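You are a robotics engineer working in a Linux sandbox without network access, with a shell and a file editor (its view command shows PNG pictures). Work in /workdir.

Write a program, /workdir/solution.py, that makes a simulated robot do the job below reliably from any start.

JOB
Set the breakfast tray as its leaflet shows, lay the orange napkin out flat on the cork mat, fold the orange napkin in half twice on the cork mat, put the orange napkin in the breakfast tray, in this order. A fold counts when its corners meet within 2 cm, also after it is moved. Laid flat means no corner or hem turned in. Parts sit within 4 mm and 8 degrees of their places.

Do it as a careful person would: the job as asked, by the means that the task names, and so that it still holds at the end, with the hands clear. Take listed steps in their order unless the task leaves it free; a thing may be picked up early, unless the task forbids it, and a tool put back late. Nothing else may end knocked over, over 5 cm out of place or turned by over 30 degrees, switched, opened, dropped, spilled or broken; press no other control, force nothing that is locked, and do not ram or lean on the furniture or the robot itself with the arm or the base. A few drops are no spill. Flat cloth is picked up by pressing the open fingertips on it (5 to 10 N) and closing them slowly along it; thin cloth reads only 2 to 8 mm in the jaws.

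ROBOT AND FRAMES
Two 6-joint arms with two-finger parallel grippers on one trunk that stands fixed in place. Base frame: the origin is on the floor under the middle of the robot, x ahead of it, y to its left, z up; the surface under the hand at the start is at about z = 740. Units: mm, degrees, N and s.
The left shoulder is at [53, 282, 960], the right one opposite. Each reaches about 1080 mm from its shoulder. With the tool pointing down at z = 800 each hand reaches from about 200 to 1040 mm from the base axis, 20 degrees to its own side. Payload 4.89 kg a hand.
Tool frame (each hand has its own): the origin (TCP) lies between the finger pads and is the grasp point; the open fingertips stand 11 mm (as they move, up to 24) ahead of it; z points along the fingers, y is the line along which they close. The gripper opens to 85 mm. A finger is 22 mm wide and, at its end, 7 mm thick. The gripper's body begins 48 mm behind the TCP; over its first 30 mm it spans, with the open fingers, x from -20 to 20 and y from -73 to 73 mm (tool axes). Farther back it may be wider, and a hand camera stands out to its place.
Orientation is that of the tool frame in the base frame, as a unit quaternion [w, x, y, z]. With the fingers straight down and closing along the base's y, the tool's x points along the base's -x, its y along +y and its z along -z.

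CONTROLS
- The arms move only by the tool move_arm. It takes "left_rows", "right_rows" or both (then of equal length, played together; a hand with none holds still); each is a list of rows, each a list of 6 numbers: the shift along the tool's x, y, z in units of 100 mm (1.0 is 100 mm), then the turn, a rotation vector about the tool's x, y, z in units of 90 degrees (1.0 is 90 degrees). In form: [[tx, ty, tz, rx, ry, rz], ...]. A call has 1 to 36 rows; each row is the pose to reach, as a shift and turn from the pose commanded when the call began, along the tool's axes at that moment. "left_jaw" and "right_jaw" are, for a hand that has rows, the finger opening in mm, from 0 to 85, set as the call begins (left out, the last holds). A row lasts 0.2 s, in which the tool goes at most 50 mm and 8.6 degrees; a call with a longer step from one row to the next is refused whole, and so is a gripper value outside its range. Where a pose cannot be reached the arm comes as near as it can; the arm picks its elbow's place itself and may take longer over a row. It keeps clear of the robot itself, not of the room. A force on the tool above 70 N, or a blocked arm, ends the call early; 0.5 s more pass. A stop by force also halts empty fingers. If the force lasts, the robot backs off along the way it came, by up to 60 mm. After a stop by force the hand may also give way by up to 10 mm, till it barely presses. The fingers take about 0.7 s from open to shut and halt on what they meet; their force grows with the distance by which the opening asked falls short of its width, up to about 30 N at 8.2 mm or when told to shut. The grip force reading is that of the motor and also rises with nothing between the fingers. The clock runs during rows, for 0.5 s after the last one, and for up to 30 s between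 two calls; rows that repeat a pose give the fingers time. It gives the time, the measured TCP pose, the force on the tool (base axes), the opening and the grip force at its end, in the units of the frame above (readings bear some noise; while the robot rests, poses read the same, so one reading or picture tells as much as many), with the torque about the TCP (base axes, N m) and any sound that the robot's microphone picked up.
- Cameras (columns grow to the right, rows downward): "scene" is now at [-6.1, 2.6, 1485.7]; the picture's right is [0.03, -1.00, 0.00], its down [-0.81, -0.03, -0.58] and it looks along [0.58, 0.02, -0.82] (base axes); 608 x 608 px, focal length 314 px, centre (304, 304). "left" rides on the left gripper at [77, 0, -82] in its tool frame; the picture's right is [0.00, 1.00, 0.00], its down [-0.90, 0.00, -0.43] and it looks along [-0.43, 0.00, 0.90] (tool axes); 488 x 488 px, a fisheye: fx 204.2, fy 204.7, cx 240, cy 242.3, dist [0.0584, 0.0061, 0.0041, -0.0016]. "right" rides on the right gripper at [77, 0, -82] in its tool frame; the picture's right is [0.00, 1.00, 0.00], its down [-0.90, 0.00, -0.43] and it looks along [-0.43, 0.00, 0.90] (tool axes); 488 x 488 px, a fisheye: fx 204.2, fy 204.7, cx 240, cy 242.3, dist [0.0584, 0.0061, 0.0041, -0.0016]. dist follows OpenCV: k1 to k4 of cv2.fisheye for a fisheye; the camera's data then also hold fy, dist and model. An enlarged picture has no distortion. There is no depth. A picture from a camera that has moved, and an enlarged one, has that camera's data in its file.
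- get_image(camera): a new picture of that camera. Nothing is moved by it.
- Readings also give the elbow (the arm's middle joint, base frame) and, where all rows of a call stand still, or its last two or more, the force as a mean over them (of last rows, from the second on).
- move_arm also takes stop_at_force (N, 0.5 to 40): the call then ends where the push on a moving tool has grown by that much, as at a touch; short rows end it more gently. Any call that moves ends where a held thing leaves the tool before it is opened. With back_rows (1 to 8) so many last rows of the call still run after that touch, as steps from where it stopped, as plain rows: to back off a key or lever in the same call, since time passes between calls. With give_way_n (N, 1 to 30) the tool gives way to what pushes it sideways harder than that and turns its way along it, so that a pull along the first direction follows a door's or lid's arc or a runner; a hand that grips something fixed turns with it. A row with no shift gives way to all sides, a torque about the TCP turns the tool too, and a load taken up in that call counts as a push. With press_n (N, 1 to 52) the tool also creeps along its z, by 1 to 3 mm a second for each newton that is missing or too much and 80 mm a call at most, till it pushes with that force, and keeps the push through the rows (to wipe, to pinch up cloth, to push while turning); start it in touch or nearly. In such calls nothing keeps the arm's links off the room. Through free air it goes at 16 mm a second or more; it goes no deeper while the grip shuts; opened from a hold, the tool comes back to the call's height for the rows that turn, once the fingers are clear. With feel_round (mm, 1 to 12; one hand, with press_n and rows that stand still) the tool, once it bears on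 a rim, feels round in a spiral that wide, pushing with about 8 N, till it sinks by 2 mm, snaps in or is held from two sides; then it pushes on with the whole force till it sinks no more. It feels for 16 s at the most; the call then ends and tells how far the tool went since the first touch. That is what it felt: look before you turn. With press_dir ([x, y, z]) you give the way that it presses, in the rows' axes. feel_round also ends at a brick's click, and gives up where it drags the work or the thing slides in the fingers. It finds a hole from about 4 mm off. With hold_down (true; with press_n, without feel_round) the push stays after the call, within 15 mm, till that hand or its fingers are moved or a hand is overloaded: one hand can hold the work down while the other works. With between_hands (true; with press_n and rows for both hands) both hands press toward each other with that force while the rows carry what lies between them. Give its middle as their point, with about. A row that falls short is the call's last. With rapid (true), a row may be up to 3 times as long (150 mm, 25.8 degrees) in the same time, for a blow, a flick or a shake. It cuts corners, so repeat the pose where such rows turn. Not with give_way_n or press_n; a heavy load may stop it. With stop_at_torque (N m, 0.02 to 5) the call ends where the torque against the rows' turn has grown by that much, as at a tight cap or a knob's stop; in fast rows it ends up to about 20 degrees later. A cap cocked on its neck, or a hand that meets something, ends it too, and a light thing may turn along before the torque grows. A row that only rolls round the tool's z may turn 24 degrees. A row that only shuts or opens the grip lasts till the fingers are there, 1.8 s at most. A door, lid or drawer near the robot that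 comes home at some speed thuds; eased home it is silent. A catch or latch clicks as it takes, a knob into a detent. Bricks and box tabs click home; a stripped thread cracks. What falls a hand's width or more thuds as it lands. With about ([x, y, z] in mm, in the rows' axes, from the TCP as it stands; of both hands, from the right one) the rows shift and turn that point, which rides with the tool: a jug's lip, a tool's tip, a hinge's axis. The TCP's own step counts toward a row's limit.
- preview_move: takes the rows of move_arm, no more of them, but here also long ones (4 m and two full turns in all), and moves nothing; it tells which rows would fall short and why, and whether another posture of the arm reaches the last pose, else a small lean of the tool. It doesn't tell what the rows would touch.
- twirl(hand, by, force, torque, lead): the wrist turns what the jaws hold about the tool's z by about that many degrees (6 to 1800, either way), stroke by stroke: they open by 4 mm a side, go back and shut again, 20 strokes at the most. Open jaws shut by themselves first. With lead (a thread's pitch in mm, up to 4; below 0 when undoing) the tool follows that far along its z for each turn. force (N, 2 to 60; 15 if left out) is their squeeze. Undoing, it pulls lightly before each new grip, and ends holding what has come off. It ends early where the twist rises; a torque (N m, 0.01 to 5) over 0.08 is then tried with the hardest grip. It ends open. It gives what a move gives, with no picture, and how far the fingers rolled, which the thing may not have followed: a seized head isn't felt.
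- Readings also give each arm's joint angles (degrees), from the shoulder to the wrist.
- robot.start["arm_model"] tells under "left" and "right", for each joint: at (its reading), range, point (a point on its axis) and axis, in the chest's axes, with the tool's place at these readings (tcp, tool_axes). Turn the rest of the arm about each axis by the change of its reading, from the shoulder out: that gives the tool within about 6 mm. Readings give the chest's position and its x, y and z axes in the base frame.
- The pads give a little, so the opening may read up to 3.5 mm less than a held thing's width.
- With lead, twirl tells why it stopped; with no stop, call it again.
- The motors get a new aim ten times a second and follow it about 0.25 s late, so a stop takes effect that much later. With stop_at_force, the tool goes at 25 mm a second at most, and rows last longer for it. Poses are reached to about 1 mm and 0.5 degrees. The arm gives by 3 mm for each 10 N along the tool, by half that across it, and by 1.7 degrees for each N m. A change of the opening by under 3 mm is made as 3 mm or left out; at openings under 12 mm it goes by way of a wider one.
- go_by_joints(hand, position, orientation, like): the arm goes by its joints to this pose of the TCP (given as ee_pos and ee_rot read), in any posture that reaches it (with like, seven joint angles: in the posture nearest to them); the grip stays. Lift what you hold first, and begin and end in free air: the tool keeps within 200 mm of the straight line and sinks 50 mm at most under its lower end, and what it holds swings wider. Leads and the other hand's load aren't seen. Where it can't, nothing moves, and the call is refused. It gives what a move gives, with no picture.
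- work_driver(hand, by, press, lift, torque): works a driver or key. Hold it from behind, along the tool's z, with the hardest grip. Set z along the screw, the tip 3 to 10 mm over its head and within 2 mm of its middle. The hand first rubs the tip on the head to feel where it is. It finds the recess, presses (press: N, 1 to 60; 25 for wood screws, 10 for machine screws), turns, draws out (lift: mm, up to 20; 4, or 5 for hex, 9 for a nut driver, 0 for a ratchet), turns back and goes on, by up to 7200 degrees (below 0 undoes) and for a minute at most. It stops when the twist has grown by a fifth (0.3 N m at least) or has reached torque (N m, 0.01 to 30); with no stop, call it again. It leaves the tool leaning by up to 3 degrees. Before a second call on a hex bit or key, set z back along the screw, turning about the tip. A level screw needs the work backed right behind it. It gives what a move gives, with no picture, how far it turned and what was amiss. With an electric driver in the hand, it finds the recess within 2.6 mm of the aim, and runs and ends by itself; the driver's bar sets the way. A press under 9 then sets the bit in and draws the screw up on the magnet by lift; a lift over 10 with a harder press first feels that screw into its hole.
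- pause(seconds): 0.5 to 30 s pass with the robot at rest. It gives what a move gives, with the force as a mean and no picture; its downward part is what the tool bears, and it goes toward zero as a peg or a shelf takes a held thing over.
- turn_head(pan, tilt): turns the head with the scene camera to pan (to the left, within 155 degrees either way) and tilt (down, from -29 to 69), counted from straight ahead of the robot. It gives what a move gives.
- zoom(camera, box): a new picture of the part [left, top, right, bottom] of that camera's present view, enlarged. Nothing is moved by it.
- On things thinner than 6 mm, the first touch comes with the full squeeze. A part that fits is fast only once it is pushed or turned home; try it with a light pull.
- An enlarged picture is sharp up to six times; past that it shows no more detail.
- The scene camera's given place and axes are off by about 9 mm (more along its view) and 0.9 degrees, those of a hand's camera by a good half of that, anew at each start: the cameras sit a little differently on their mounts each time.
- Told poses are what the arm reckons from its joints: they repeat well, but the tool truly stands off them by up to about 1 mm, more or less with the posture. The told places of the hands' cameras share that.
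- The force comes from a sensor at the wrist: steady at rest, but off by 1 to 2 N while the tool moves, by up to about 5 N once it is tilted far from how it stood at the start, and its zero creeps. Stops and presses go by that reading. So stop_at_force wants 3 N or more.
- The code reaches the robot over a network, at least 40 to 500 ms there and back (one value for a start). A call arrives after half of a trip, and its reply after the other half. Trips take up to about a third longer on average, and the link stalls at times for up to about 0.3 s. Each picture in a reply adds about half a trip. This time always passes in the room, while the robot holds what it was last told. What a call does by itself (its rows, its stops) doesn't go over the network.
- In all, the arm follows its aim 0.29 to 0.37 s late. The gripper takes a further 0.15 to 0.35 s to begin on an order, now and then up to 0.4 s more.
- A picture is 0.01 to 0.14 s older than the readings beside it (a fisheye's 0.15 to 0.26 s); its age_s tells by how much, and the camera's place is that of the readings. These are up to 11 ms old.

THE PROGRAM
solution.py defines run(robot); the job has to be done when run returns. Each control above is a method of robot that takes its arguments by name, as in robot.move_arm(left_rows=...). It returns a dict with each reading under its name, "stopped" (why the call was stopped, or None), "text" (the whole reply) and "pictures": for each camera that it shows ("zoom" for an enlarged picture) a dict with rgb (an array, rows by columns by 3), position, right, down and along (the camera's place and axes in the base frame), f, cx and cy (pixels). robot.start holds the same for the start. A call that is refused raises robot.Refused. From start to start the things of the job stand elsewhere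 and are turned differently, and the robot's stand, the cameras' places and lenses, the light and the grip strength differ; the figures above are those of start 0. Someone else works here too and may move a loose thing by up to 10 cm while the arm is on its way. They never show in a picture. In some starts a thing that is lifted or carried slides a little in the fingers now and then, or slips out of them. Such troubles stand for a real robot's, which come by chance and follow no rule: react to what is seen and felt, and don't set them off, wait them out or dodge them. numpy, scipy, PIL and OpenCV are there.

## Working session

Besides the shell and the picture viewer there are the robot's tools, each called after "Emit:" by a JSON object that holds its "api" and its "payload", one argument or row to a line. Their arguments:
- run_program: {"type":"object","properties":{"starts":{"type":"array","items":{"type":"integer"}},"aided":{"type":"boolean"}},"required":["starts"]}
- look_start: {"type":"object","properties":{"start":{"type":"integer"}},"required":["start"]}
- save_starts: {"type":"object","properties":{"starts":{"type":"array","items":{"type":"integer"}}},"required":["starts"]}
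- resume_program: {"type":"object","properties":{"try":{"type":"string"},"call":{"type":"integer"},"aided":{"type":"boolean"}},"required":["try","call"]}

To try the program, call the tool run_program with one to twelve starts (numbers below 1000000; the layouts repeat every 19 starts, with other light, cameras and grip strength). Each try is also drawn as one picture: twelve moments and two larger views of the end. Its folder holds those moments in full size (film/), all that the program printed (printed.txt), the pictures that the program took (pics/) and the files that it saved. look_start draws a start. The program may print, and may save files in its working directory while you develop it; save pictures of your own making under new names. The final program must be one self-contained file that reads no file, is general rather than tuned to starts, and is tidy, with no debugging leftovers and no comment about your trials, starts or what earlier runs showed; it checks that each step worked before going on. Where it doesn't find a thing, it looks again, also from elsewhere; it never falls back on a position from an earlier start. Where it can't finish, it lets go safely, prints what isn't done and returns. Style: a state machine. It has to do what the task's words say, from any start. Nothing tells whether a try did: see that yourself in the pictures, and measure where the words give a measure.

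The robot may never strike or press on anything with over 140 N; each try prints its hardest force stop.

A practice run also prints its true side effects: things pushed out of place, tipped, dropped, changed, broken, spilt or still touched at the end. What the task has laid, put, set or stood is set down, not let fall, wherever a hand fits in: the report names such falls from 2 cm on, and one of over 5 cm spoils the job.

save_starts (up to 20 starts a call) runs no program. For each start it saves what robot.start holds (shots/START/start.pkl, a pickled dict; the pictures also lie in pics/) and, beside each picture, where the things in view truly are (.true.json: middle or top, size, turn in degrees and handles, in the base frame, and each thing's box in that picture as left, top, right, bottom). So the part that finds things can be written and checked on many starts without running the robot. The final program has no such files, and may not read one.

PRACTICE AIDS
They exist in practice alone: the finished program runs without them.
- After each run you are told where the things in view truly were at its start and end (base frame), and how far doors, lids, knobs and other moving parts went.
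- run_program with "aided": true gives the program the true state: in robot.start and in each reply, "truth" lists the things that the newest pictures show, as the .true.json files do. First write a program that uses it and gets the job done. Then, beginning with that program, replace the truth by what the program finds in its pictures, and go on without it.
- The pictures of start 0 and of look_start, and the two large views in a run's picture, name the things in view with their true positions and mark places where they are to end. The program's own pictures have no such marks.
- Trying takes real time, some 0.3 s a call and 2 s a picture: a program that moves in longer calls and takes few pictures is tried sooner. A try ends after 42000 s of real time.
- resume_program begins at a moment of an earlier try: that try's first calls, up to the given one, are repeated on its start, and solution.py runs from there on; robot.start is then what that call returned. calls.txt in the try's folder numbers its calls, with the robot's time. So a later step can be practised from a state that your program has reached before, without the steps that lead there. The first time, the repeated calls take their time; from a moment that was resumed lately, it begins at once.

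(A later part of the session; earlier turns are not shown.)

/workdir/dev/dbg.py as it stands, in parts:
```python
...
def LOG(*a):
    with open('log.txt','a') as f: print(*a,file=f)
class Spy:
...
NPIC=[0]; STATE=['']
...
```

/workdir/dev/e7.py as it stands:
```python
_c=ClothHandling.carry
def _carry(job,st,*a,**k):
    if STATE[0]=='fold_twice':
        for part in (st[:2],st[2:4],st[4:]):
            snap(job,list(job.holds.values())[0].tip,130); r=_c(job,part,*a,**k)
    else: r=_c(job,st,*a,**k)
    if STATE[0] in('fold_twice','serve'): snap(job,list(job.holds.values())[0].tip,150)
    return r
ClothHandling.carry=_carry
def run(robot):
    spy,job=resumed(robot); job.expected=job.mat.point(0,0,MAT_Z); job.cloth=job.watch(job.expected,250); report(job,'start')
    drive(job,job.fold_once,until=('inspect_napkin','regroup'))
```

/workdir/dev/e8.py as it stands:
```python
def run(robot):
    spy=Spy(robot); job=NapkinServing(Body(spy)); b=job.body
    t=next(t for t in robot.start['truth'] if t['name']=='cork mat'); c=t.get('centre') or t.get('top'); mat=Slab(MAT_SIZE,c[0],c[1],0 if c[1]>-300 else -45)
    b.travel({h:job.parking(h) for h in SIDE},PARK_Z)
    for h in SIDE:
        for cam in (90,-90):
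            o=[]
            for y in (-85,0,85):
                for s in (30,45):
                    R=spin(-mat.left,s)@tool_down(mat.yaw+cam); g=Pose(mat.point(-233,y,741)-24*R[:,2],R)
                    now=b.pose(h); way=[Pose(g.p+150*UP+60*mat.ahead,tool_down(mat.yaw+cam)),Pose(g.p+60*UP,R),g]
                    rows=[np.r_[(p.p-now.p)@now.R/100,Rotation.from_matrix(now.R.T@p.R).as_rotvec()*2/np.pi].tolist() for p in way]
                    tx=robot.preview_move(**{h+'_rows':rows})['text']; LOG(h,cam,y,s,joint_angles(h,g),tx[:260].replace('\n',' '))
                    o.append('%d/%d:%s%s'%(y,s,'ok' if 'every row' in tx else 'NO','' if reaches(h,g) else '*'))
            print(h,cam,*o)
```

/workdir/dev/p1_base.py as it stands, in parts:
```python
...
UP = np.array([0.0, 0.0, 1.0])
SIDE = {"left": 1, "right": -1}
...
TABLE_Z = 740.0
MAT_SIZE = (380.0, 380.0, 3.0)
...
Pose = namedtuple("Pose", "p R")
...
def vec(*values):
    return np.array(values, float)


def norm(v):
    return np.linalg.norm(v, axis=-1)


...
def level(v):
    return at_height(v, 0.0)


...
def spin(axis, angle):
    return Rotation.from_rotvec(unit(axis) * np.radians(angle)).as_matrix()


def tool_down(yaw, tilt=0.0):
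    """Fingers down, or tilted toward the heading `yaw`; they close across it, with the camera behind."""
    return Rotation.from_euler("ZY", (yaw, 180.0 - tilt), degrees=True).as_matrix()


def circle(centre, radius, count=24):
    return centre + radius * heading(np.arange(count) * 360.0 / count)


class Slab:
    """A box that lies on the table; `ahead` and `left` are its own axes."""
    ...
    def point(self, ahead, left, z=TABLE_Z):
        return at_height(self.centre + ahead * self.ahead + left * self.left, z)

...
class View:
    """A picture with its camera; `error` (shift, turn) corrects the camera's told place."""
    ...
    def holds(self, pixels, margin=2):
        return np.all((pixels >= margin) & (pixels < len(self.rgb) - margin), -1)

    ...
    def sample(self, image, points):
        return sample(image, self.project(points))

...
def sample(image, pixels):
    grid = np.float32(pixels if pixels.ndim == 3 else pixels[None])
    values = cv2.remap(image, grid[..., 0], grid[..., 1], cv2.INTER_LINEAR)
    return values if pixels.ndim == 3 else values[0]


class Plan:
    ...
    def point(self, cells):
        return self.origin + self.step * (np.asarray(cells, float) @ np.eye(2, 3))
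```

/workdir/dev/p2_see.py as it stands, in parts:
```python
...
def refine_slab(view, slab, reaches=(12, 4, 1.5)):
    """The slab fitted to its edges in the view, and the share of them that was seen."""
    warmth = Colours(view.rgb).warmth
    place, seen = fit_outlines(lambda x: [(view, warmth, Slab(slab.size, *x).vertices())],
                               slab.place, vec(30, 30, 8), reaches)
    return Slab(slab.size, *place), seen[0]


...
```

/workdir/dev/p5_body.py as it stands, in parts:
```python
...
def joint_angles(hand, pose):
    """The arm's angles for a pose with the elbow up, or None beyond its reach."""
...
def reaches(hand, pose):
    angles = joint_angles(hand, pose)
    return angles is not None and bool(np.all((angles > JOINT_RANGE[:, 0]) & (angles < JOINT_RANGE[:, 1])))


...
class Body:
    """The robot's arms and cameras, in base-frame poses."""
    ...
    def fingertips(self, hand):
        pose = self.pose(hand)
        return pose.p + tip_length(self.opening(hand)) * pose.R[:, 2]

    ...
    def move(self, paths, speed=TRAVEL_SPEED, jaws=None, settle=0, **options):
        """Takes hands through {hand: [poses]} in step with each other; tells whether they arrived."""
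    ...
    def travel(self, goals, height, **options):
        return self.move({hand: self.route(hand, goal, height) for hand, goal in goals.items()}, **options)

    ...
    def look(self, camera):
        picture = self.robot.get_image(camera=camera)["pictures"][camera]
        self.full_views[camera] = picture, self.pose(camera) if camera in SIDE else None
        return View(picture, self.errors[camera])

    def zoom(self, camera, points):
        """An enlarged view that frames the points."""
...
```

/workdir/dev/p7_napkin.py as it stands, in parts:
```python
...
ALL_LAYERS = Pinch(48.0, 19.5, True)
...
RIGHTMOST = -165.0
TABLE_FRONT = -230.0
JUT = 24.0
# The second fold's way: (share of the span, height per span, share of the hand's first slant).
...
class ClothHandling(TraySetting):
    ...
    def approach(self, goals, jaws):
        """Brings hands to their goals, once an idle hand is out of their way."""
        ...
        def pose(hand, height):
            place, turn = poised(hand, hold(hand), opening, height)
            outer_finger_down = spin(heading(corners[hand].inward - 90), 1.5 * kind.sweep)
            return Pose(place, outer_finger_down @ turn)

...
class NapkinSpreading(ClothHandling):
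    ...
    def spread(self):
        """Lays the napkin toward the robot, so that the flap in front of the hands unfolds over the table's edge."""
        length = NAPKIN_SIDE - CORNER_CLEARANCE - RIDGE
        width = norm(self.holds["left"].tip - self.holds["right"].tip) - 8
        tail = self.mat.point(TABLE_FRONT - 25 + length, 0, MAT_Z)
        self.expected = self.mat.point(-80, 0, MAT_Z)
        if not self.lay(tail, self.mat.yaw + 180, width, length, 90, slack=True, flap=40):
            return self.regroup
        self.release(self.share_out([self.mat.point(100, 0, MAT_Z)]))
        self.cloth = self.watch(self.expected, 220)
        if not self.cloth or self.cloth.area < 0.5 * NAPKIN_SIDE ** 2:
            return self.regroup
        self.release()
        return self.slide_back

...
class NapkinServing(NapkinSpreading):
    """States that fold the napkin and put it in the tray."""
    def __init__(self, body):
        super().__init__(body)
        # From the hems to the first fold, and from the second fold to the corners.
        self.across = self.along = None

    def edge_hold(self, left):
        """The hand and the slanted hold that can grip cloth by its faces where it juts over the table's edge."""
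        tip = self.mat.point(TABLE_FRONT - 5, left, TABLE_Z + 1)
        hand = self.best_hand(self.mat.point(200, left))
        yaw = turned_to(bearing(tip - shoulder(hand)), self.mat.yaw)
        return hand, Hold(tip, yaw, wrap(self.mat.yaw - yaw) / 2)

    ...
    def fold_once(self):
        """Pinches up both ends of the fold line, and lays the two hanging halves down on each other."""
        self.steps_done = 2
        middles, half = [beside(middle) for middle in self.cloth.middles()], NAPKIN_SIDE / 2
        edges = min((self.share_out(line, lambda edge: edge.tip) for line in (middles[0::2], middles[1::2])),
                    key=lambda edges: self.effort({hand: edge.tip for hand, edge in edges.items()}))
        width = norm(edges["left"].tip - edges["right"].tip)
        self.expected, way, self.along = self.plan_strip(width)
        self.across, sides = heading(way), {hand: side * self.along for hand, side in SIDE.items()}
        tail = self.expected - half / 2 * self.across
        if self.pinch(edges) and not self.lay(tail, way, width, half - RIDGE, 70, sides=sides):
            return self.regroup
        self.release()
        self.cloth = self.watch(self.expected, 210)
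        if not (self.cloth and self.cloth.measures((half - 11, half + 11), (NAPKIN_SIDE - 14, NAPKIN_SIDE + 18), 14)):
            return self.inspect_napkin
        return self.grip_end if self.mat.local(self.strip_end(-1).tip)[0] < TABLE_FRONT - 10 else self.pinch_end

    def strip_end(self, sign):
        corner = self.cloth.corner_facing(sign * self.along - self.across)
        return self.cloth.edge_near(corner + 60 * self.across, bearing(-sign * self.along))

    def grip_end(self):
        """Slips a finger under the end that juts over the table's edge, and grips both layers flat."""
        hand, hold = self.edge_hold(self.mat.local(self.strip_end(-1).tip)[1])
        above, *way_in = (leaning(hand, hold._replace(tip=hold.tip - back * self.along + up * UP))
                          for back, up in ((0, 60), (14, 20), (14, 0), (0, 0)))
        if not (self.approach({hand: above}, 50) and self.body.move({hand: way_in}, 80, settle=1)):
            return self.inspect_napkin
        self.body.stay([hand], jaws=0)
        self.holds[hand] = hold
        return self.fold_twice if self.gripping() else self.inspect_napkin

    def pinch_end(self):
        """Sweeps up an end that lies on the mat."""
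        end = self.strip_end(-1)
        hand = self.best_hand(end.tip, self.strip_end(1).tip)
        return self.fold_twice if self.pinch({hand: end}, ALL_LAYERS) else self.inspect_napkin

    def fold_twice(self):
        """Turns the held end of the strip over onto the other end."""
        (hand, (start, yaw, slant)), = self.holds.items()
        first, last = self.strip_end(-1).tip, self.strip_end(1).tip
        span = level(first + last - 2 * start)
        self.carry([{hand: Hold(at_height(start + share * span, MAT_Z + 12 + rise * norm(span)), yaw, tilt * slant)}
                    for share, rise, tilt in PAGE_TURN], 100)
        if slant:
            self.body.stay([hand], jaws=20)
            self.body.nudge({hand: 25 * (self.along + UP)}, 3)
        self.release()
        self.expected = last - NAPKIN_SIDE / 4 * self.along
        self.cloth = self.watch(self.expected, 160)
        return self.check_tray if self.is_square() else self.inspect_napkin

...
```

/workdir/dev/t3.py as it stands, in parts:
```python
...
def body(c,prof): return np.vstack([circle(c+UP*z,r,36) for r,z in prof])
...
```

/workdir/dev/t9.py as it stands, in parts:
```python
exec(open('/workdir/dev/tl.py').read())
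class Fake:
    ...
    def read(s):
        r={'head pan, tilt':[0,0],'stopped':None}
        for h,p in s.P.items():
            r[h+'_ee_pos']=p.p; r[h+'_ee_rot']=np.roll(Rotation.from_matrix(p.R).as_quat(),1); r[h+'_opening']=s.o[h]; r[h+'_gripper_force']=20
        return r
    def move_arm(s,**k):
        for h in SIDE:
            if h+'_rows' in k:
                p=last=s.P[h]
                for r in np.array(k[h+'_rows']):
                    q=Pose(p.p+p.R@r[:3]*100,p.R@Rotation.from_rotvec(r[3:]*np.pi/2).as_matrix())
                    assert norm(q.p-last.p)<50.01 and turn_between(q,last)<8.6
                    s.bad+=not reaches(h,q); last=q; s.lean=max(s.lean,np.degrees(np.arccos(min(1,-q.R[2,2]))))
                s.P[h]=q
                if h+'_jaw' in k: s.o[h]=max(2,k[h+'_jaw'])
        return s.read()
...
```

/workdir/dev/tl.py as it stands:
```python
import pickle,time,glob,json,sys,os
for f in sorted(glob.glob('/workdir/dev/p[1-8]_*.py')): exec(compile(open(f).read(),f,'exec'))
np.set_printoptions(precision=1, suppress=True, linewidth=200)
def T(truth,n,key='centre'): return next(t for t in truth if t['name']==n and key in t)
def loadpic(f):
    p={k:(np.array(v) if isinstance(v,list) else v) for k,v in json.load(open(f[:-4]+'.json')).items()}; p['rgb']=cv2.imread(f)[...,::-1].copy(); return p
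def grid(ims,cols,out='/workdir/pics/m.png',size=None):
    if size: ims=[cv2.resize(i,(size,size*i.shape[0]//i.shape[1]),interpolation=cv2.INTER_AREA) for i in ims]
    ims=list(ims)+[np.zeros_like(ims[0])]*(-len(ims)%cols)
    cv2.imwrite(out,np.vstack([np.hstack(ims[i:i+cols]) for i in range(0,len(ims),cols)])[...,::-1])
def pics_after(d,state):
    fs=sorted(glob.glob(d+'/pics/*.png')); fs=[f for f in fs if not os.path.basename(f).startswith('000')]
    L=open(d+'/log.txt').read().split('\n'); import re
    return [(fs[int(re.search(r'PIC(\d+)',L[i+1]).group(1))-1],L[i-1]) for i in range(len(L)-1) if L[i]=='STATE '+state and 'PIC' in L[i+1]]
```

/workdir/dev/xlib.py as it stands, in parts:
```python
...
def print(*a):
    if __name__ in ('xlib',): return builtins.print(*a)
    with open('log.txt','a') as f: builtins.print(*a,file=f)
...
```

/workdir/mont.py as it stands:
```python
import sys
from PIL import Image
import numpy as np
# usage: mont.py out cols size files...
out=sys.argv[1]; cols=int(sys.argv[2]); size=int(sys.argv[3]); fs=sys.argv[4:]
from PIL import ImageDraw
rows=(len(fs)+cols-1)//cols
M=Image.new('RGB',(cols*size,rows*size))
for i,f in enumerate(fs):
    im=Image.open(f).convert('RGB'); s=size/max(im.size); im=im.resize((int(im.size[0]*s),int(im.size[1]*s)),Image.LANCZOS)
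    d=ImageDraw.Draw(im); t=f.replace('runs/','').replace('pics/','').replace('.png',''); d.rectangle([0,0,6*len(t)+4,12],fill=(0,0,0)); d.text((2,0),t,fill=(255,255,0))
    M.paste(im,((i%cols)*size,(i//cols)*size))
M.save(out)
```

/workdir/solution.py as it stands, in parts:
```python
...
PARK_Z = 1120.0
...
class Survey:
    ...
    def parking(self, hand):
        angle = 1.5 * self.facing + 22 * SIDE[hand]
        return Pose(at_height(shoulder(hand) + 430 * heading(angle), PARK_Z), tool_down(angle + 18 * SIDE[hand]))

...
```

```bash
cd /workdir; cat > dev/t11.py <<'P'
exec(open('/workdir/dev/tl.py').read())
ims=[]
for s in range(19):
    d=pickle.load(open(f'shots/{s}/start.pkl','rb')); tr=json.load(open(glob.glob(f'shots/{s}/pics/*scene.true.json')[0]))
    tr=tr if isinstance(tr,list) else tr.get('things',tr)
    m=next(t for t in tr if t['name']=='cork mat'); c=vec(*(m.get('centre') or m.get('top') or m.get('top_centre')))
    best=None
    for cam in ('left','right'):
        v=View(d['pictures'][cam]); mat,seen=refine_slab(v,Slab(MAT_SIZE,c[0],c[1],-45 if s==14 else 0),(20,10,4,2))
        k=-norm(level(v.position-c))
        if best is None or k>best[0]: best=k,v,mat
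    _,v,mat=best
    P=np.array([[mat.point(a,l) for l in np.arange(200,-200,-1.)] for a in np.arange(-170,-270,-1.)])
    im=v.sample(v.rgb,P).copy()
    for y in (20,40,60): cv2.line(im,(0,y),(25,y),(255,0,0),1);cv2.line(im,(190,y),(210,y),(255,0,0),1)
    cv2.putText(im,str(s),(30,15),0,.6,(0,0,255),2); ims.append(im)
grid(ims,3)
P
python3 dev/t11.py
```

```text
(no output)
```

View /workdir/pics/m.png

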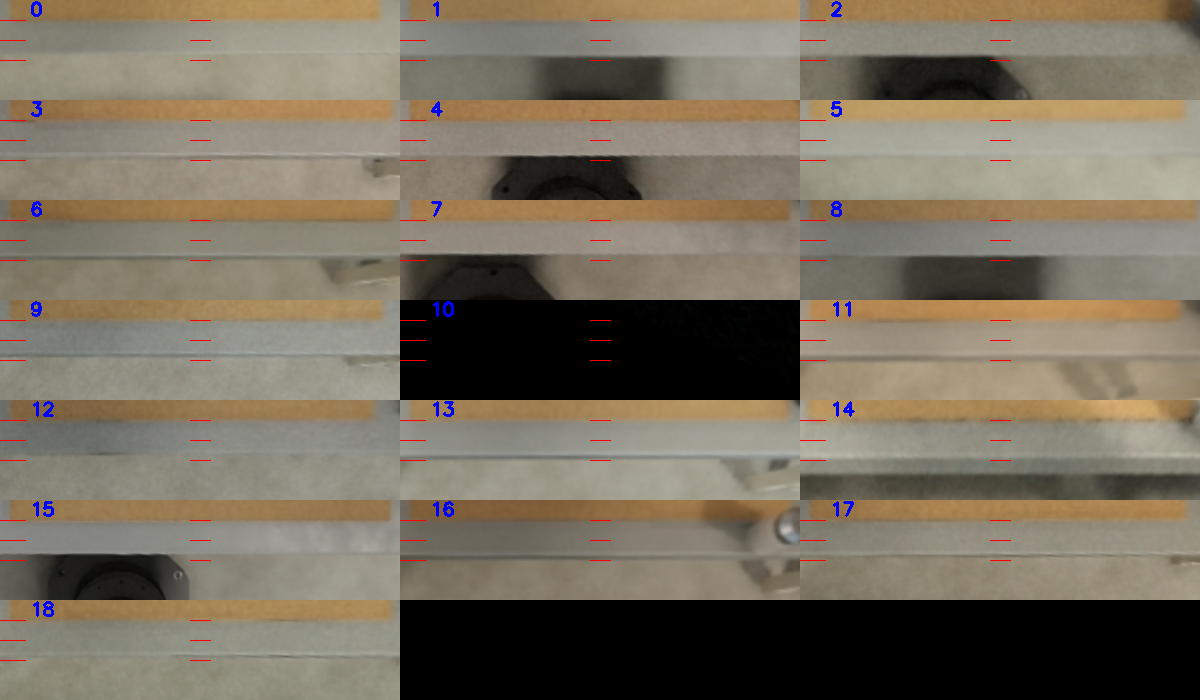

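```bash
cd /workdir; python3 - <<'P'
s=open('dev/p7_napkin.py').read()
s=s.replace("TABLE_FRONT = -230.0\nJUT = 24.0","TABLE_FRONT = -225.0\nJUT = 19.0")
s=s.replace("TABLE_FRONT - 25 + length","TABLE_FRONT - 30 + length")
s=s.replace("tip = self.mat.point(TABLE_FRONT - 5, left, TABLE_Z + 1)","tip = self.mat.point(TABLE_FRONT + 13, left, TABLE_Z + 16)")
s=s.replace("((0, 60), (14, 20), (14, 0), (0, 0)))","((28, 40), (28, -18), (0, -18), (0, -18), (0, 0)))")
s=s.replace("self.approach({hand: above}, 50) and self.body.move({hand: way_in}, 80, settle=1)","self.approach({hand: above}, 42) and self.body.move({hand: way_in}, 60, settle=1)")
s=s.replace("""        self.holds[hand] = hold
        return self.fold_twice""","""        self.holds[hand], self.bite = hold, JUT - 4
        return self.fold_twice""")
s=s.replace("""        end = self.strip_end(-1)
        hand""","""        end, self.bite = self.strip_end(-1), ALL_LAYERS.depth + ALL_LAYERS.opening / 2
        hand""")
s=s.replace("""        first, last = self.strip_end(-1).tip, self.strip_end(1).tip
        span = level(first + last - 2 * start)
""","""        last = self.strip_end(1).tip
        span = level(last - self.bite * self.along - start)
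""")
s=s.replace("self.across = self.along = None","self.across = self.along = None\n        self.bite = 0.0")
s=s.replace("< TABLE_FRONT - 10 else","< TABLE_FRONT - 5 else")
open('dev/p7_napkin.py','w').write(s)
s=open('dev/t9.py').read()
s=s.replace("s.bad+=not reaches(h,q);","s.bad+=not reaches(h,q); (reaches(h,q) or print('\\n   ',joint_angles(h,q),end=''));")
open('dev/t9.py','w').write(s)
P
python3 dev/t9.py | sed 's/.*d_once//'; cat >> dev/e7.py <<'P'
_st=Body.stay
def _stay(b,hands,rows=1,jaws=None,**k):
    if STATE[0]=='grip_end':
        h=list(hands)[0]; NPIC[0]+=1; cv2.imwrite('c%02dg.jpg'%NPIC[0],b.zoom(h,circle(b.fingertips(h),45)).rgb[...,::-1])
    r=_st(b,hands,rows,jaws,**k)
    if STATE[0] in('grip_end','fold_twice'):
        h=list(hands)[0]; NPIC[0]+=1; cv2.imwrite('c%02dg.jpg'%NPIC[0],b.zoom(h,circle(b.fingertips(h),45)).rgb[...,::-1])
    return r
Body.stay=_stay
P
./rs 010_start0 e7.py
```

```text
(463, 125, 0)
 [ [52. 52.] 225]>pinch   3s;  NEXT  lean1 ;  _twice   ;  serve  lean1 ;  served   ;
(613, -25, 0)
 [ [-98.  93.] -90]>grip_   ;  NEXT  lean45 ;  _twice  lean45 ;  serve  lean1 ;  served   ;
(713, 125, 0)
 [ [-98.  93.] -90]>grip_   ;  NEXT  lean45 ;  _twice
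    [  8.3  77.2  14.2  55.6  94.8 -83.3]
    None
    None
    None
    [  8.1  77.7   9.6  51.6  94.7 -83.4] BAD5 lean45 ;  serve  lean1 ;  served   ;
(813, 175, 0)
 [ [-98.  93.] -90]>grip_  lean6 ;  NEXT  lean45 ;  _twice
    [  3.8  76.4  15.6  71.6  95.  -88.4]
    None
    None
    None
    None
    None BAD6 lean45 ;  serve  lean1 ;  served   ;
(663, -486, -45)
 [ [ 19. 116.] 255]>pinch  lean16 3s;  NEXT  lean1 ;  _twice   ;  serve  lean1 ;  served   ;
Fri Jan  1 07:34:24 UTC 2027
```

Emit:
{"api": "resume_program", "payload": {
  "try": "010_start0",
  "call": 61,
  "aided": true
}}

```text
start 0: the program ran to its end; ended at 245 s after 54 calls; force stops 0; side effects: none; picture: runs/043_start0/film.png
truly, at the start (base frame, mm): egg cup middle [620.0, -327.0, 763.0], turned -99.0 degrees; boiled egg middle [646.0, -480.0, 767.0], turned 27.0 degrees; salt pot middle [620.0, -168.0, 768.0], turned 9.0 degrees; pepper pot middle [616.0, -104.0, 768.0], turned 99.0 degrees; little jam jar middle [578.0, -243.0, 762.0], turned 9.0 degrees; orange napkin middle [728.0, 420.0, 760.0], its own corners [[690.0, 433.0, 743.0], [741.0, 335.0, 743.0], [768.0, 535.0, 752.0], [696.0, 510.0, 740.0]], 22% lying open; cork mat top [763.0, 125.0, 743.0], turned -90.0 degrees; breakfast tray top [788.0, -220.0, 746.0], turned -90.0 degrees; egg ring middle [606.0, -402.0, 746.0], turned -90.0 degrees; breakfast tray middle [788.0, -260.0, 752.0], turned -90.0 degrees
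truly, at the end (base frame, mm): egg cup middle [620.0, -327.0, 763.0], turned -99.0 degrees; boiled egg middle [646.0, -480.0, 767.0], turned 27.0 degrees; salt pot middle [620.0, -168.0, 768.0], turned 9.0 degrees; pepper pot middle [616.0, -104.0, 768.0], turned 99.0 degrees; little jam jar middle [578.0, -243.0, 762.0], turned 9.0 degrees; orange napkin middle [776.0, -212.0, 749.0], its own corners [[745.0, -129.0, 760.0], [724.0, -132.0, 747.0], [723.0, -128.0, 748.0], [734.0, -121.0, 755.0]], 26% lying open; cork mat top [763.0, 125.0, 743.0], turned -90.0 degrees; breakfast tray top [788.0, -220.0, 746.0], turned -90.0 degrees; breakfast tray middle [788.0, -260.0, 752.0], turned -90.0 degrees; breakfast tray leaflet middle [1066.0, -170.0, 873.0], turned -90.0 degrees; egg ring middle [606.0, -402.0, 746.0], turned -90.0 degrees; rack post middle [643.0, 870.0, 872.0], turned -90.0 degrees
```

```bash
cd /workdir; python3 sm.py 043; cut -c1-200 runs/043_start0/log.txt | sed -n '/RESULT fold_once/,$p'; python3 mont.py pics/m.png 4 330 runs/043_start0/c*.jpg
```

```text
043_start0   [54 244.4s r383 {410}(.98) fold_once{9,18}(.5) grip_end(.49) fold_twice!R{27}(.26) check_tray serve(.26) check_served{25}
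RESULT fold_once sides [290.  146.6 293.4 148.9] gaps [ 0.3  1.6 10.9  1.8] | open 0.5 top 758.0 z [729. 745. 752. 736.] d01,12,23,30,02,13 [287.6   9.  288.5  17.7 292.2 284.2]
STATE grip_end
  [17 184.8s r118] move_arm r_rows=15 r_jaw=42.0 l_rows=15 l_jaw=42.0 | l [506.5, 167.0, 812.9] o42.0 g0.1 F[-0.2, -3.1, -3.2] | r [458.2, -583.4, 1119.8] o41.6 g0.0 F[0.5, 0.3, 0.1]
  [18 188.0s r127] move_arm l_rows=12 | l [534.2, 166.4, 773.1] o42.0 g0.1 F[-0.3, -2.5, -4.0]
     nap [[523, 205, 754], [808, 215, 745], [812, 219, 752], [525, 219, 749]] 0.49 762.0
  [19 188.0s r128] zoom camera=left PIC4
  [20 190.1s r136] move_arm l_rows=1 l_jaw=0.0 | l [534.3, 166.4, 773.2] o2.1 g30.1 F[0.0, -2.7, -3.9]
     nap [[523, 198, 754], [808, 215, 745], [812, 219, 752], [531, 217, 754]] 0.49 770.0
  [21 190.1s r139] zoom camera=left PIC5
STATE fold_twice
  [22 190.1s r141] get_image camera=scene PIC6
  [23 190.1s r144] zoom camera=scene PIC7
  [24 193.3s r158] move_arm l_rows=6 | l [586.0, 164.1, 846.7] o2.1 g29.9 F[0.1, -2.3, -3.2]
     nap [[571, 185, 823], [808, 215, 745], [812, 219, 752], [581, 216, 831]] 0.42 843.0
  [25 193.3s r160] zoom camera=scene PIC8
     nap [[571, 185, 823], [808, 215, 745], [812, 219, 752], [582, 217, 832]] 0.42 843.0
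  [26 196.6s r180] move_arm l_rows=10 | l [763.1, 159.5, 830.5] o2.1 g29.3 F[-0.5, 3.1, 1.3]
     nap [[756, 199, 830], [808, 215, 745], [812, 219, 752], [774, 209, 807]] 0.28 830.0
  [27 196.6s r182] zoom camera=scene PIC9
     nap [[756, 200, 830], [808, 215, 745], [812, 219, 752], [773, 210, 807]] 0.28 830.0
  [28 199.7s r202] move_arm l_rows=5 | l [810.2, 159.5, 776.2] o2.1 g30.0 F[-0.7, 2.2, 3.5]
     nap [[796, 197, 775], [808, 215, 744], [813, 219, 748], [817, 212, 759]] 0.25 775.0
  [29 199.7s r205] zoom camera=scene PIC10
  [30 202.6s r219] move_arm l_rows=1 l_jaw=20.0 | l [811.0, 159.4, 776.2] o19.9 g0.1 F[-0.3, 2.4, 1.3]
     nap [[812, 196, 770], [808, 215, 744], [813, 219, 746], [819, 212, 756]] 0.26 777.0
  [31 202.6s r222] zoom camera=left PIC11
  [32 204.4s r229] move_arm l_rows=3 | l [820.8, 159.5, 787.7] o19.9 g0.1 F[-0.5, 1.6, 0.8]
     TEXT left hand out of reach, approached as far as the arm can: row 2 (row 2: joint 3 at its end (1 is at the shoulder); short by 8.0 mm and 0.0 degrees)
     nap [[822, 196, 756], [808, 215, 744], [813, 219, 745], [822, 212, 751]] 0.26 777.0
  [33 206.3s r232] move_arm l_rows=2 l_jaw=52.0 | l [820.7, 159.5, 787.7] o52.1 g0.0 F[-0.6, 1.4, 1.0]
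  [34 206.3s r233] zoom camera=left PIC12
  [35 208.1s r235] move_arm l_rows=3 | l [804.3, 165.6, 830.1] o52.1 g0.2 F[-0.7, 2.4, 1.0]
  [36 212.0s r240] move_arm r_rows=15 r_jaw=85.0 l_rows=15 l_jaw=85.0 | l [812.8, 130.0, 931.7] o85.3 g0.0 F[-0.1, -0.1, -0.6] | r [458.3, -582.2, 1119.7] o84.8 g0.0 F[0.5, 0.6, 0.4]
  [37 212.0s r241] zoom camera=left PIC13
    -> cloth 11 area 0.262 [([811.0, 71.0], 92), ([824.0, 212.0], 101), ([681.0, 226.0], 85), ([670.0, 73.0], 86)]
RESULT fold_twice sides [142.8 149.9 156.7 151.4] gaps [ 0.7 10.5  2.7  3.6] | open 0.26 top 777.0 z [756. 744. 745. 751.] d01,12,23,30,02,13 [26.5  6.5 12.9 16.8 27.  15.9]
  [38 212.0s r242] zoom camera=left PIC14
STATE check_tray
  [39 217.3s r248] move_arm l_rows=18 l_jaw=85.0 r_rows=18 r_jaw=85.0 | l [460.3, 580.0, 1119.8] o85.3 g0.1 F[0.2, -0.3, -0.8] | r [833.9, -231.9, 1051.1] o84.8 g0.0 F[0.0, 0.6, 0.0]
  [40 217.3s r249] get_image camera=right PIC15
  [41 217.3s r250] zoom camera=right PIC16
    -> refine_slab ([787.25, -261.85, -0.25], np.float64(1.0))
    -> refine_slab ([787.25, -261.86, -0.25], np.float64(1.0))
STATE serve
  [42 222.7s r256] move_arm l_rows=15 l_jaw=48.0 r_rows=15 r_jaw=48.0 | l [459.6, 579.3, 1120.2] o48.1 g0.0 F[0.3, -0.5, -0.5] | r [680.2, 84.9, 811.2] o48.1 g0.0 F[0.2, 0.6, 0.2]
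  [43 224.1s r259] move_arm r_rows=2 | r [680.6, 84.7, 768.9] o48.1 g0.1 F[0.1, -0.2, 0.5]
  [44 225.5s r267] move_arm press_n=7.0 r_rows=3 | r [681.1, 85.4, 765.3] o48.3 g1.5 F[0.0, 0.7, 7.1]
     nap [[821, 196, 758], [808, 215, 744], [813, 219, 745], [822, 212, 751]] 0.26 764.0
  [45 227.0s r275] move_arm press_n=7.0 r_rows=3 r_jaw=32.0 | r [687.1, 90.7, 768.1] o30.9 g1.4 F[-0.7, 0.7, 9.4]
     nap [[820, 197, 758], [808, 215, 744], [813, 219, 745], [822, 212, 751]] 0.26 765.0
  [46 228.5s r285] move_arm press_n=7.0 r_rows=3 r_jaw=16.0 | r [692.1, 95.2, 769.1] o14.7 g0.3 F[-1.7, -0.2, 8.3]
     nap [[819, 196, 759], [808, 215, 744], [813, 219, 745], [822, 212, 751]] 0.25 765.0
  [47 229.9s r297] move_arm r_rows=3 r_jaw=0.0 | r [697.4, 100.1, 769.2] o3.6 g9.5 F[-3.0, -2.4, 10.3]
     nap [[816, 196, 758], [808, 215, 744], [812, 219, 745], [821, 212, 751]] 0.25 767.0
  [48 237.7s r359] move_arm r_rows=34 | r [811.6, -278.0, 775.5] o3.6 g9.7 F[0.1, 0.9, 1.4]
     nap [[746, -131, 760], [725, -132, 747], [723, -128, 748], [735, -121, 755]] 0.25 767.0
  [49 237.7s r363] zoom camera=scene PIC17
  [50 240.2s r375] move_arm r_rows=2 r_jaw=52.0 | r [811.5, -278.0, 775.6] o52.5 g0.0 F[0.1, 0.9, 0.0]
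     nap [[745, -129, 760], [724, -132, 747], [723, -128, 748], [734, -121, 755]] 0.26 765.0
  [51 241.7s r377] move_arm r_rows=3 | r [811.9, -278.0, 829.4] o52.7 g0.0 F[0.1, 0.8, -0.6]
STATE check_served
  [52 244.4s r380] move_arm l_rows=9 l_jaw=85.0 r_rows=9 r_jaw=85.0 | l [459.0, 579.4, 1119.5] o85.3 g0.1 F[-0.2, 0.1, -0.6] | r [861.8, -200.1, 932.3] o85.3 g0.1 F[-0.5, 0.1, -0.1]
  [53 244.4s r381] zoom camera=right PIC18
    -> cloth 14 area 0.266 [([825.0, -298.0], 105), ([871.0, -169.0], 87), ([734.0, -120.0], 99), ([678.0, -258.0], 82)]
RESULT check_served sides [144.4 146.8 156.9 155.1] gaps [8.3 2.  8.2 2. ] | open 0.26 top 765.0 z [760. 747. 748. 755.] d01,12,23,30,02,13 [24.9  4.2 14.8 14.5 25.1 16.9]
  [54 244.4s r383] zoom camera=right PIC19
```

View /workdir/pics/m.png

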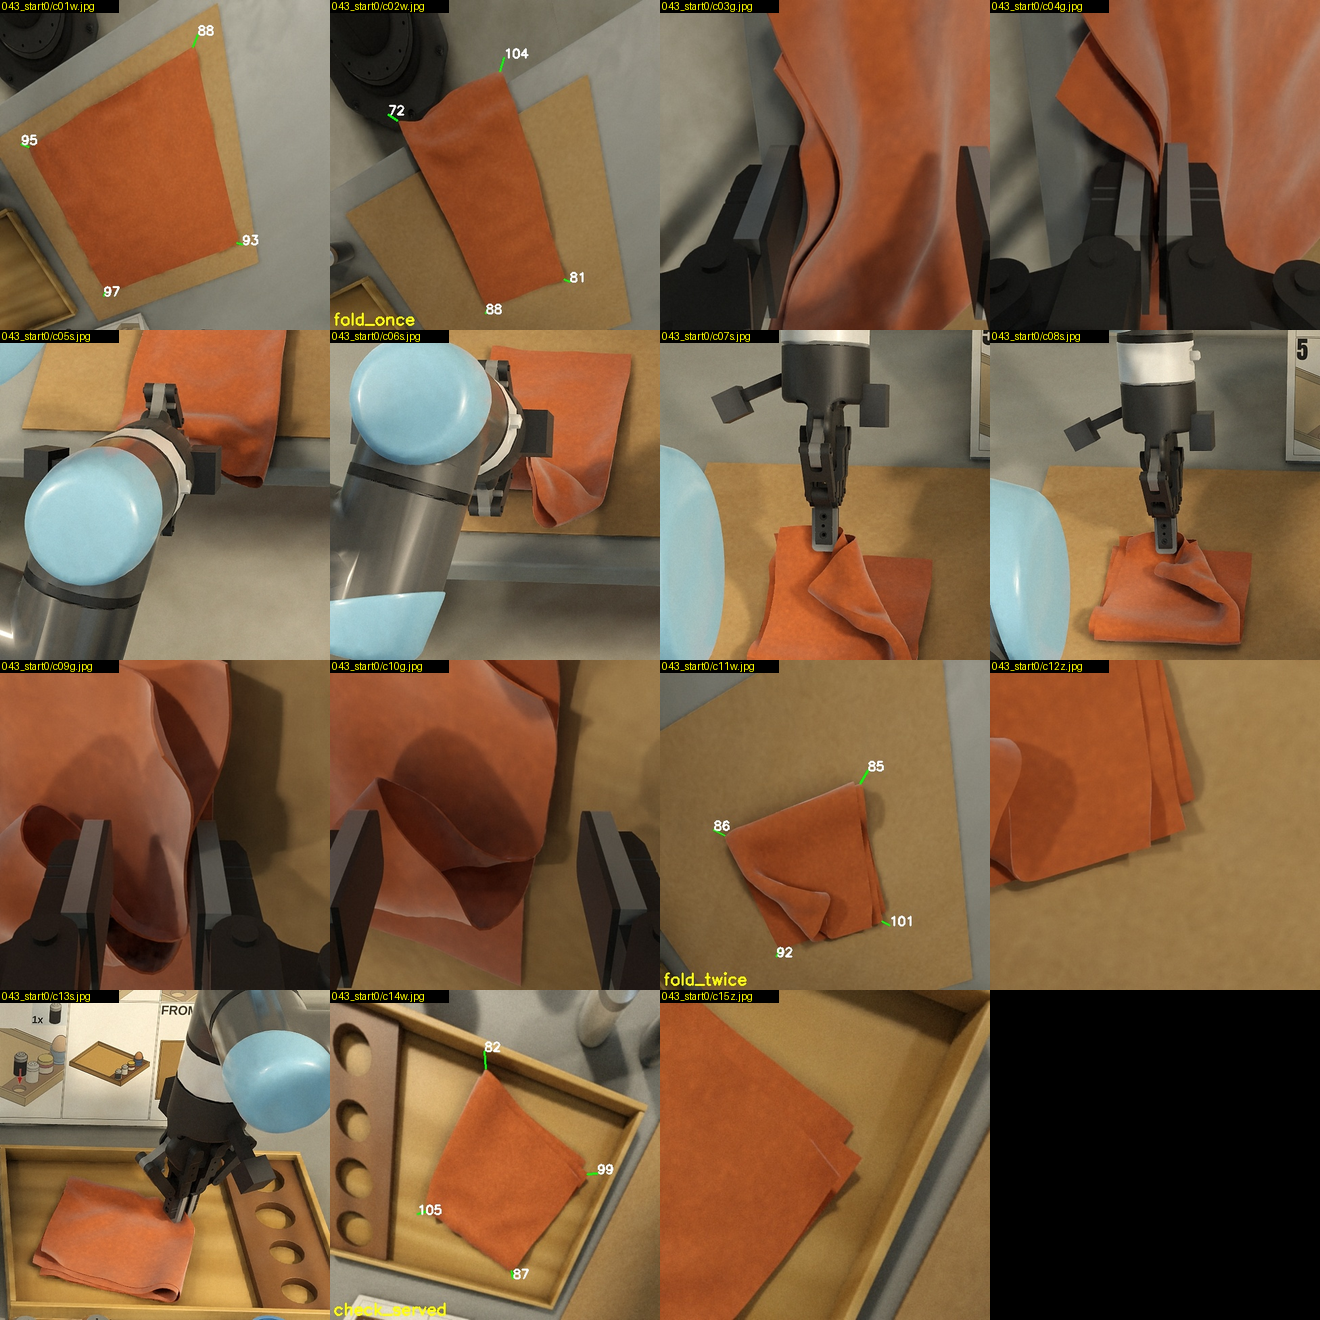

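```bash
cd /workdir; cat dev/e8.py; grep -n "def parking" -A6 dev/p6_tray.py; head -30 dev/p6_tray.py
```

```text
def run(robot):
    spy=Spy(robot); job=NapkinServing(Body(spy)); b=job.body
    t=next(t for t in robot.start['truth'] if t['name']=='cork mat'); c=t.get('centre') or t.get('top'); mat=Slab(MAT_SIZE,c[0],c[1],0 if c[1]>-300 else -45)
    b.travel({h:job.parking(h) for h in SIDE},PARK_Z)
    for h in SIDE:
        for cam in (90,-90):
            o=[]
            for y in (-85,0,85):
                for s in (30,45):
                    R=spin(-mat.left,s)@tool_down(mat.yaw+cam); g=Pose(mat.point(-233,y,741)-24*R[:,2],R)
                    now=b.pose(h); way=[Pose(g.p+150*UP+60*mat.ahead,tool_down(mat.yaw+cam)),Pose(g.p+60*UP,R),g]
                    rows=[np.r_[(p.p-now.p)@now.R/100,Rotation.from_matrix(now.R.T@p.R).as_rotvec()*2/np.pi].tolist() for p in way]
                    tx=robot.preview_move(**{h+'_rows':rows})['text']; LOG(h,cam,y,s,joint_angles(h,g),tx[:260].replace('\n',' '))
                    o.append('%d/%d:%s%s'%(y,s,'ok' if 'every row' in tx else 'NO','' if reaches(h,g) else '*'))
            print(h,cam,*o)
29:    def parking(self, hand):
30-        angle = 1.5 * self.facing + 22 * SIDE[hand]
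31-        return Pose(at_height(shoulder(hand) + 430 * heading(angle), PARK_Z), tool_down(angle + 18 * SIDE[hand]))
32-
33-    def find_mat(self):
34-        tries = self.attempt("find the cork mat", 5)
35-        self.body.travel({hand: self.parking(hand) for hand in SIDE}, PARK_Z)
# ----------------------------------------------------------- state machine

STEPS = ("set the tray", "lay the napkin out flat", "fold the napkin twice", "put the napkin in the tray")
PARK_Z = 1120.0
HOVER_Z = 880.0


class Stuck(Exception):
    """The job cannot be finished."""


class Survey:
    """States that find the mat and the tray. Each state is a method that returns the next one."""

    def __init__(self, body):
        self.body = body
        self.facing = body.readings["head pan, tilt"][0]
        self.mat = self.tray = None
        self.attempts = Counter()
        self.steps_done = 0

    def attempt(self, what, limit):
        """Counts one more go at something, and tells how many came before."""
        if self.attempts[what] >= limit:
            raise Stuck("could not " + what)
        self.attempts[what] += 1
        return self.attempts[what] - 1

    def parking(self, hand):
        angle = 1.5 * self.facing + 22 * SIDE[hand]
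```

```bash
cd /workdir; cat > dev/e8.py <<'P'
def run(robot):
    spy=Spy(robot); job=NapkinServing(Body(spy)); b=job.body
    t=next(t for t in robot.start['truth'] if t['name']=='cork mat'); c=t.get('centre') or t.get('top'); mat=Slab(MAT_SIZE,c[0],c[1],0 if c[1]>-300 else -45)
    b.travel({h:job.parking(h) for h in SIDE},PARK_Z)
    for h in SIDE:
        for cam in (90,-90):
            o=[]
            for y in (-120,-90,-60,-30,0,30):
                best=None
                for s in (0,12,16,20,24,28,32,38,45):
                    R=spin(-mat.left,s)@tool_down(mat.yaw+cam); a=np.radians(s)
                    g=Pose(mat.point(-228+25*np.cos(a),y,730+25*np.sin(a))-22*R[:,2],R)
                    now=b.pose(h); way=[Pose(g.p+150*UP+100*mat.ahead,tool_down(mat.yaw+cam)),Pose(g.p+30*UP-18*mat.ahead,R),Pose(g.p-18*mat.ahead,R),g]
                    rows=[np.r_[(p.p-now.p)@now.R/100,Rotation.from_matrix(now.R.T@p.R).as_rotvec()*2/np.pi].tolist() for p in way]
                    tx=robot.preview_move(**{h+'_rows':rows})['text']
                    if 'every row' not in tx: LOG(h,cam,y,s,joint_angles(h,g),way[2].p-242*R[:,2],tx[:260].replace('\n',' ')); break
                    best=s
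                o.append('%d:%s'%(y,best))
            print(h,cam,*o)
P
./mk p1_base.py p2_see.py p3_parts.py p4_cloth.py p5_body.py p6_tray.py p7_napkin.py dbg.py e8.py
```

```text
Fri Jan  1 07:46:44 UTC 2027
```

Emit:
{"api": "run_program", "payload": {
  "starts": [10],
  "aided": true
}}

```text
start 10: the program ran to its end; ended at 7 s after 49 calls; force stops 0; side effects: none; picture: runs/044_start10/film.png
truly, at the start (base frame, mm): egg cup middle [304.0, -320.0, 763.0], turned -86.0 degrees; boiled egg middle [357.0, -513.0, 767.0], turned -100.0 degrees; salt pot middle [276.0, -90.0, 768.0], turned -67.0 degrees; pepper pot middle [273.0, -212.0, 768.0], turned 132.0 degrees; little jam jar middle [332.0, -235.0, 762.0], turned -95.0 degrees; orange napkin middle [419.0, 458.0, 762.0], its own corners [[398.0, 476.0, 741.0], [432.0, 374.0, 743.0], [368.0, 499.0, 754.0], [419.0, 560.0, 741.0]], 17% lying open; cork mat top [463.0, 125.0, 743.0], turned -90.0 degrees; breakfast tray top [488.0, -220.0, 746.0], turned -90.0 degrees; breakfast tray middle [488.0, -260.0, 752.0], turned -90.0 degrees; breakfast tray leaflet middle [796.0, -89.0, 873.0], turned -82.0 degrees; egg ring middle [306.0, -402.0, 746.0], turned -90.0 degrees
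truly, at the end (base frame, mm): egg cup middle [304.0, -320.0, 763.0], turned -86.0 degrees; boiled egg middle [357.0, -513.0, 767.0], turned -100.0 degrees; salt pot middle [276.0, -90.0, 768.0], turned -67.0 degrees; pepper pot middle [273.0, -212.0, 768.0], turned 132.0 degrees; little jam jar middle [332.0, -235.0, 762.0], turned -95.0 degrees; orange napkin middle [419.0, 458.0, 762.0], its own corners [[398.0, 476.0, 741.0], [432.0, 374.0, 743.0], [368.0, 499.0, 754.0], [419.0, 560.0, 741.0]], 17% lying open; cork mat top [463.0, 125.0, 743.0], turned -90.0 degrees; breakfast tray top [488.0, -220.0, 746.0], turned -90.0 degrees; rack post middle [483.0, 870.0, 872.0], turned -90.0 degrees; rack post middle [553.0, 870.0, 872.0], turned -90.0 degrees; lemon square middle [488.0, -812.0, 762.0], turned -92.0 degrees; brownie middle [388.0, -812.0, 762.0], turned -87.0 degrees; egg ring middle [306.0, -402.0, 746.0], turned -90.0 degrees
left 90 -120:0 -90:0 -60:0 -30:0 0:0 30:0
left -90 -120:0 -90:0 -60:0 -30:0 0:0 30:0
right 90 -120:0 -90:0 -60:0 -30:0 0:0 30:0
right -90 -120:0 -90:0 -60:0 -30:0 0:0 30:0
```

```bash
cd /workdir; grep -v '^ ' runs/044_start10/log.txt | cut -c1-230 | awk 'NR%2==0'
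```

```text
left 90 -90 12 [ 50.4  22.8 138.6 169.2  80.8 139.8] [186.6  35.  993.4] left hand would fall short: row 3, 4 (row 3: the arm would meet the robot's body; short by 25.0 mm and 0.0 degrees; another posture of the arm reaches the la
left 90 -30 12 [ 43.9  19.6 147.4 175.8  81.7 133.3] [186.6  95.  993.4] left hand would fall short: row 3, 4 (row 3: the arm would meet the robot's body; short by 25.0 mm and 0.0 degrees; another posture of the arm reaches the la
left 90 30 12 [ 35.   17.4 156.  183.2  83.1 124.4] [186.6 155.  993.4] left hand would fall short: row 3, 4 (row 3: the arm would meet the robot's body; short by 25.0 mm and 0.0 degrees; another posture of the arm reaches the las
left -90 -90 12 [ 50.4  22.8 138.6 169.2  80.8 -40.2] [186.6  35.  993.4] left hand would fall short: row 3, 4 (row 3: the arm would meet the robot's body; short by 25.0 mm and 0.0 degrees; another posture of the arm reaches the l
left -90 -30 12 [ 43.9  19.6 147.4 175.8  81.7 -46.7] [186.6  95.  993.4] left hand would fall short: row 3, 4 (row 3: the arm would meet the robot's body; short by 25.0 mm and 0.0 degrees; another posture of the arm reaches the l
left -90 30 12 [ 35.   17.4 156.  183.2  83.1 -55.6] [186.6 155.  993.4] left hand would fall short: row 3, 4 (row 3: the arm would meet the robot's body; short by 25.0 mm and 0.0 degrees; another posture of the arm reaches the la
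right 90 -90 12 [ 56.1  27.3 128.  162.   99.9 -34.5] [186.6  35.  993.4] right hand would fall short: row 3 (row 3: the arm would meet the robot's body; short by 24.0 mm and 0.0 degrees; another posture of the arm reaches the las
right 90 -30 12 [ 59.8  31.5 118.4 156.1 100.4 -30.7] [186.6  95.  993.4] right hand would fall short: row 3 (row 3: the arm would meet the robot's body; short by 24.0 mm and 0.0 degrees; another posture of the arm reaches the las
right 90 30 12 [ 62.8  36.2 108.4 150.1 100.7 -27.7] [186.6 155.  993.4] right hand would fall short: row 3 (row 3: the arm would meet the robot's body; short by 24.0 mm and 0.0 degrees; another posture of the arm reaches the last
right -90 -90 12 [ 56.1  27.3 128.  162.   99.9 145.5] [186.6  35.  993.4] right hand would fall short: row 3 (row 3: the arm would meet the robot's body; short by 24.0 mm and 0.0 degrees; another posture of the arm reaches the la
right -90 -30 12 [ 59.8  31.5 118.4 156.1 100.4 149.3] [186.6  95.  993.4] right hand would fall short: row 3 (row 3: the arm would meet the robot's body; short by 24.0 mm and 0.0 degrees; another posture of the arm reaches the la
right -90 30 12 [ 62.8  36.2 108.4 150.1 100.7 152.3] [186.6 155.  993.4] right hand would fall short: row 3 (row 3: the arm would meet the robot's body; short by 24.0 mm and 0.0 degrees; another posture of the arm reaches the las
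```

```bash
cd /workdir; for d in runs/041_*; do echo $d; cat $d/printed.txt; done; grep -v '^ ' runs/041_start2/log.txt | grep -v "every row" | cut -c1-200 | head; grep -v '^ ' runs/041_start10/log.txt | grep -v "every row" | cut -c1-190 | head -6
```

```text
runs/041_start1
left 90 -85/30:ok -85/45:ok 0/30:ok 0/45:ok 85/30:ok* 85/45:NO*
left -90 -85/30:ok -85/45:ok 0/30:ok 0/45:ok 85/30:ok* 85/45:NO*
right 90 -85/30:ok -85/45:ok 0/30:ok 0/45:ok 85/30:ok 85/45:NO
right -90 -85/30:ok -85/45:ok 0/30:ok 0/45:ok 85/30:ok 85/45:NO
runs/041_start10
left 90 -85/30:NO -85/45:NO 0/30:NO* 0/45:NO* 85/30:NO* 85/45:NO*
left -90 -85/30:NO -85/45:NO 0/30:NO* 0/45:NO* 85/30:NO* 85/45:NO*
right 90 -85/30:NO -85/45:NO 0/30:NO 0/45:NO 85/30:NO 85/45:NO
right -90 -85/30:NO -85/45:NO 0/30:NO 0/45:NO 85/30:NO 85/45:NO
runs/041_start14
left 90 -85/30:NO -85/45:NO 0/30:ok 0/45:ok 85/30:ok 85/45:ok
left -90 -85/30:NO -85/45:NO 0/30:ok 0/45:ok 85/30:ok 85/45:ok
right 90 -85/30:ok* -85/45:ok* 0/30:ok 0/45:ok 85/30:ok 85/45:ok
right -90 -85/30:ok* -85/45:ok* 0/30:ok 0/45:ok 85/30:ok 85/45:ok
runs/041_start2
left 90 -85/30:ok -85/45:ok 0/30:ok 0/45:ok 85/30:ok 85/45:ok
left -90 -85/30:ok -85/45:ok 0/30:ok 0/45:ok 85/30:ok 85/45:ok
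right 90 -85/30:ok -85/45:ok 0/30:ok 0/45:ok 85/30:ok 85/45:ok
right -90 -85/30:ok -85/45:ok 0/30:ok 0/45:ok 85/30:ok 85/45:ok
left 90 -85 30 [ 63.9  28.3 143.  185.6  63.3 150.5] left hand would fall short: row 3 (row 3: the arm would meet the robot's body; short by 58.0 mm and 0.0 degrees; no clear posture reaches
left 90 -85 45 [ 72.1  38.7 142.1 197.9  47.7 155.5] left hand would fall short: row 2, 3 (row 2: the arm would meet the robot's body; short by 9.0 mm and 4.0 degrees; no clear posture reach
left 90 0 30 [ 56.1  29.2 156.2 203.3  65.5 142.2] left hand would fall short: row 3 (row 3: the arm would meet the robot's body; short by 58.0 mm and 0.0 degrees; no clear posture reaches t
left 90 0 45 [ 66.5  44.6 154.4 220.7  49.6 148.5] left hand would fall short: row 2, 3 (row 2: the arm would meet the robot's body; short by 9.0 mm and 4.0 degrees; no clear posture reaches
left 90 85 30 [ 41.1  50.6 169.8 243.9  70.8 127. ] left hand would fall short: row 2, 3 (row 2: the arm would meet the robot's body; short by 51.0 mm and 15.0 degrees; no clear posture reac
left 90 85 45 [ 55.4  71.3 165.2 266.1  54.4 135.8] left hand would fall short: row 2, 3 (row 2: the arm would meet the robot's body; short by 65.0 mm and 28.0 degrees; no clear posture reac
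```

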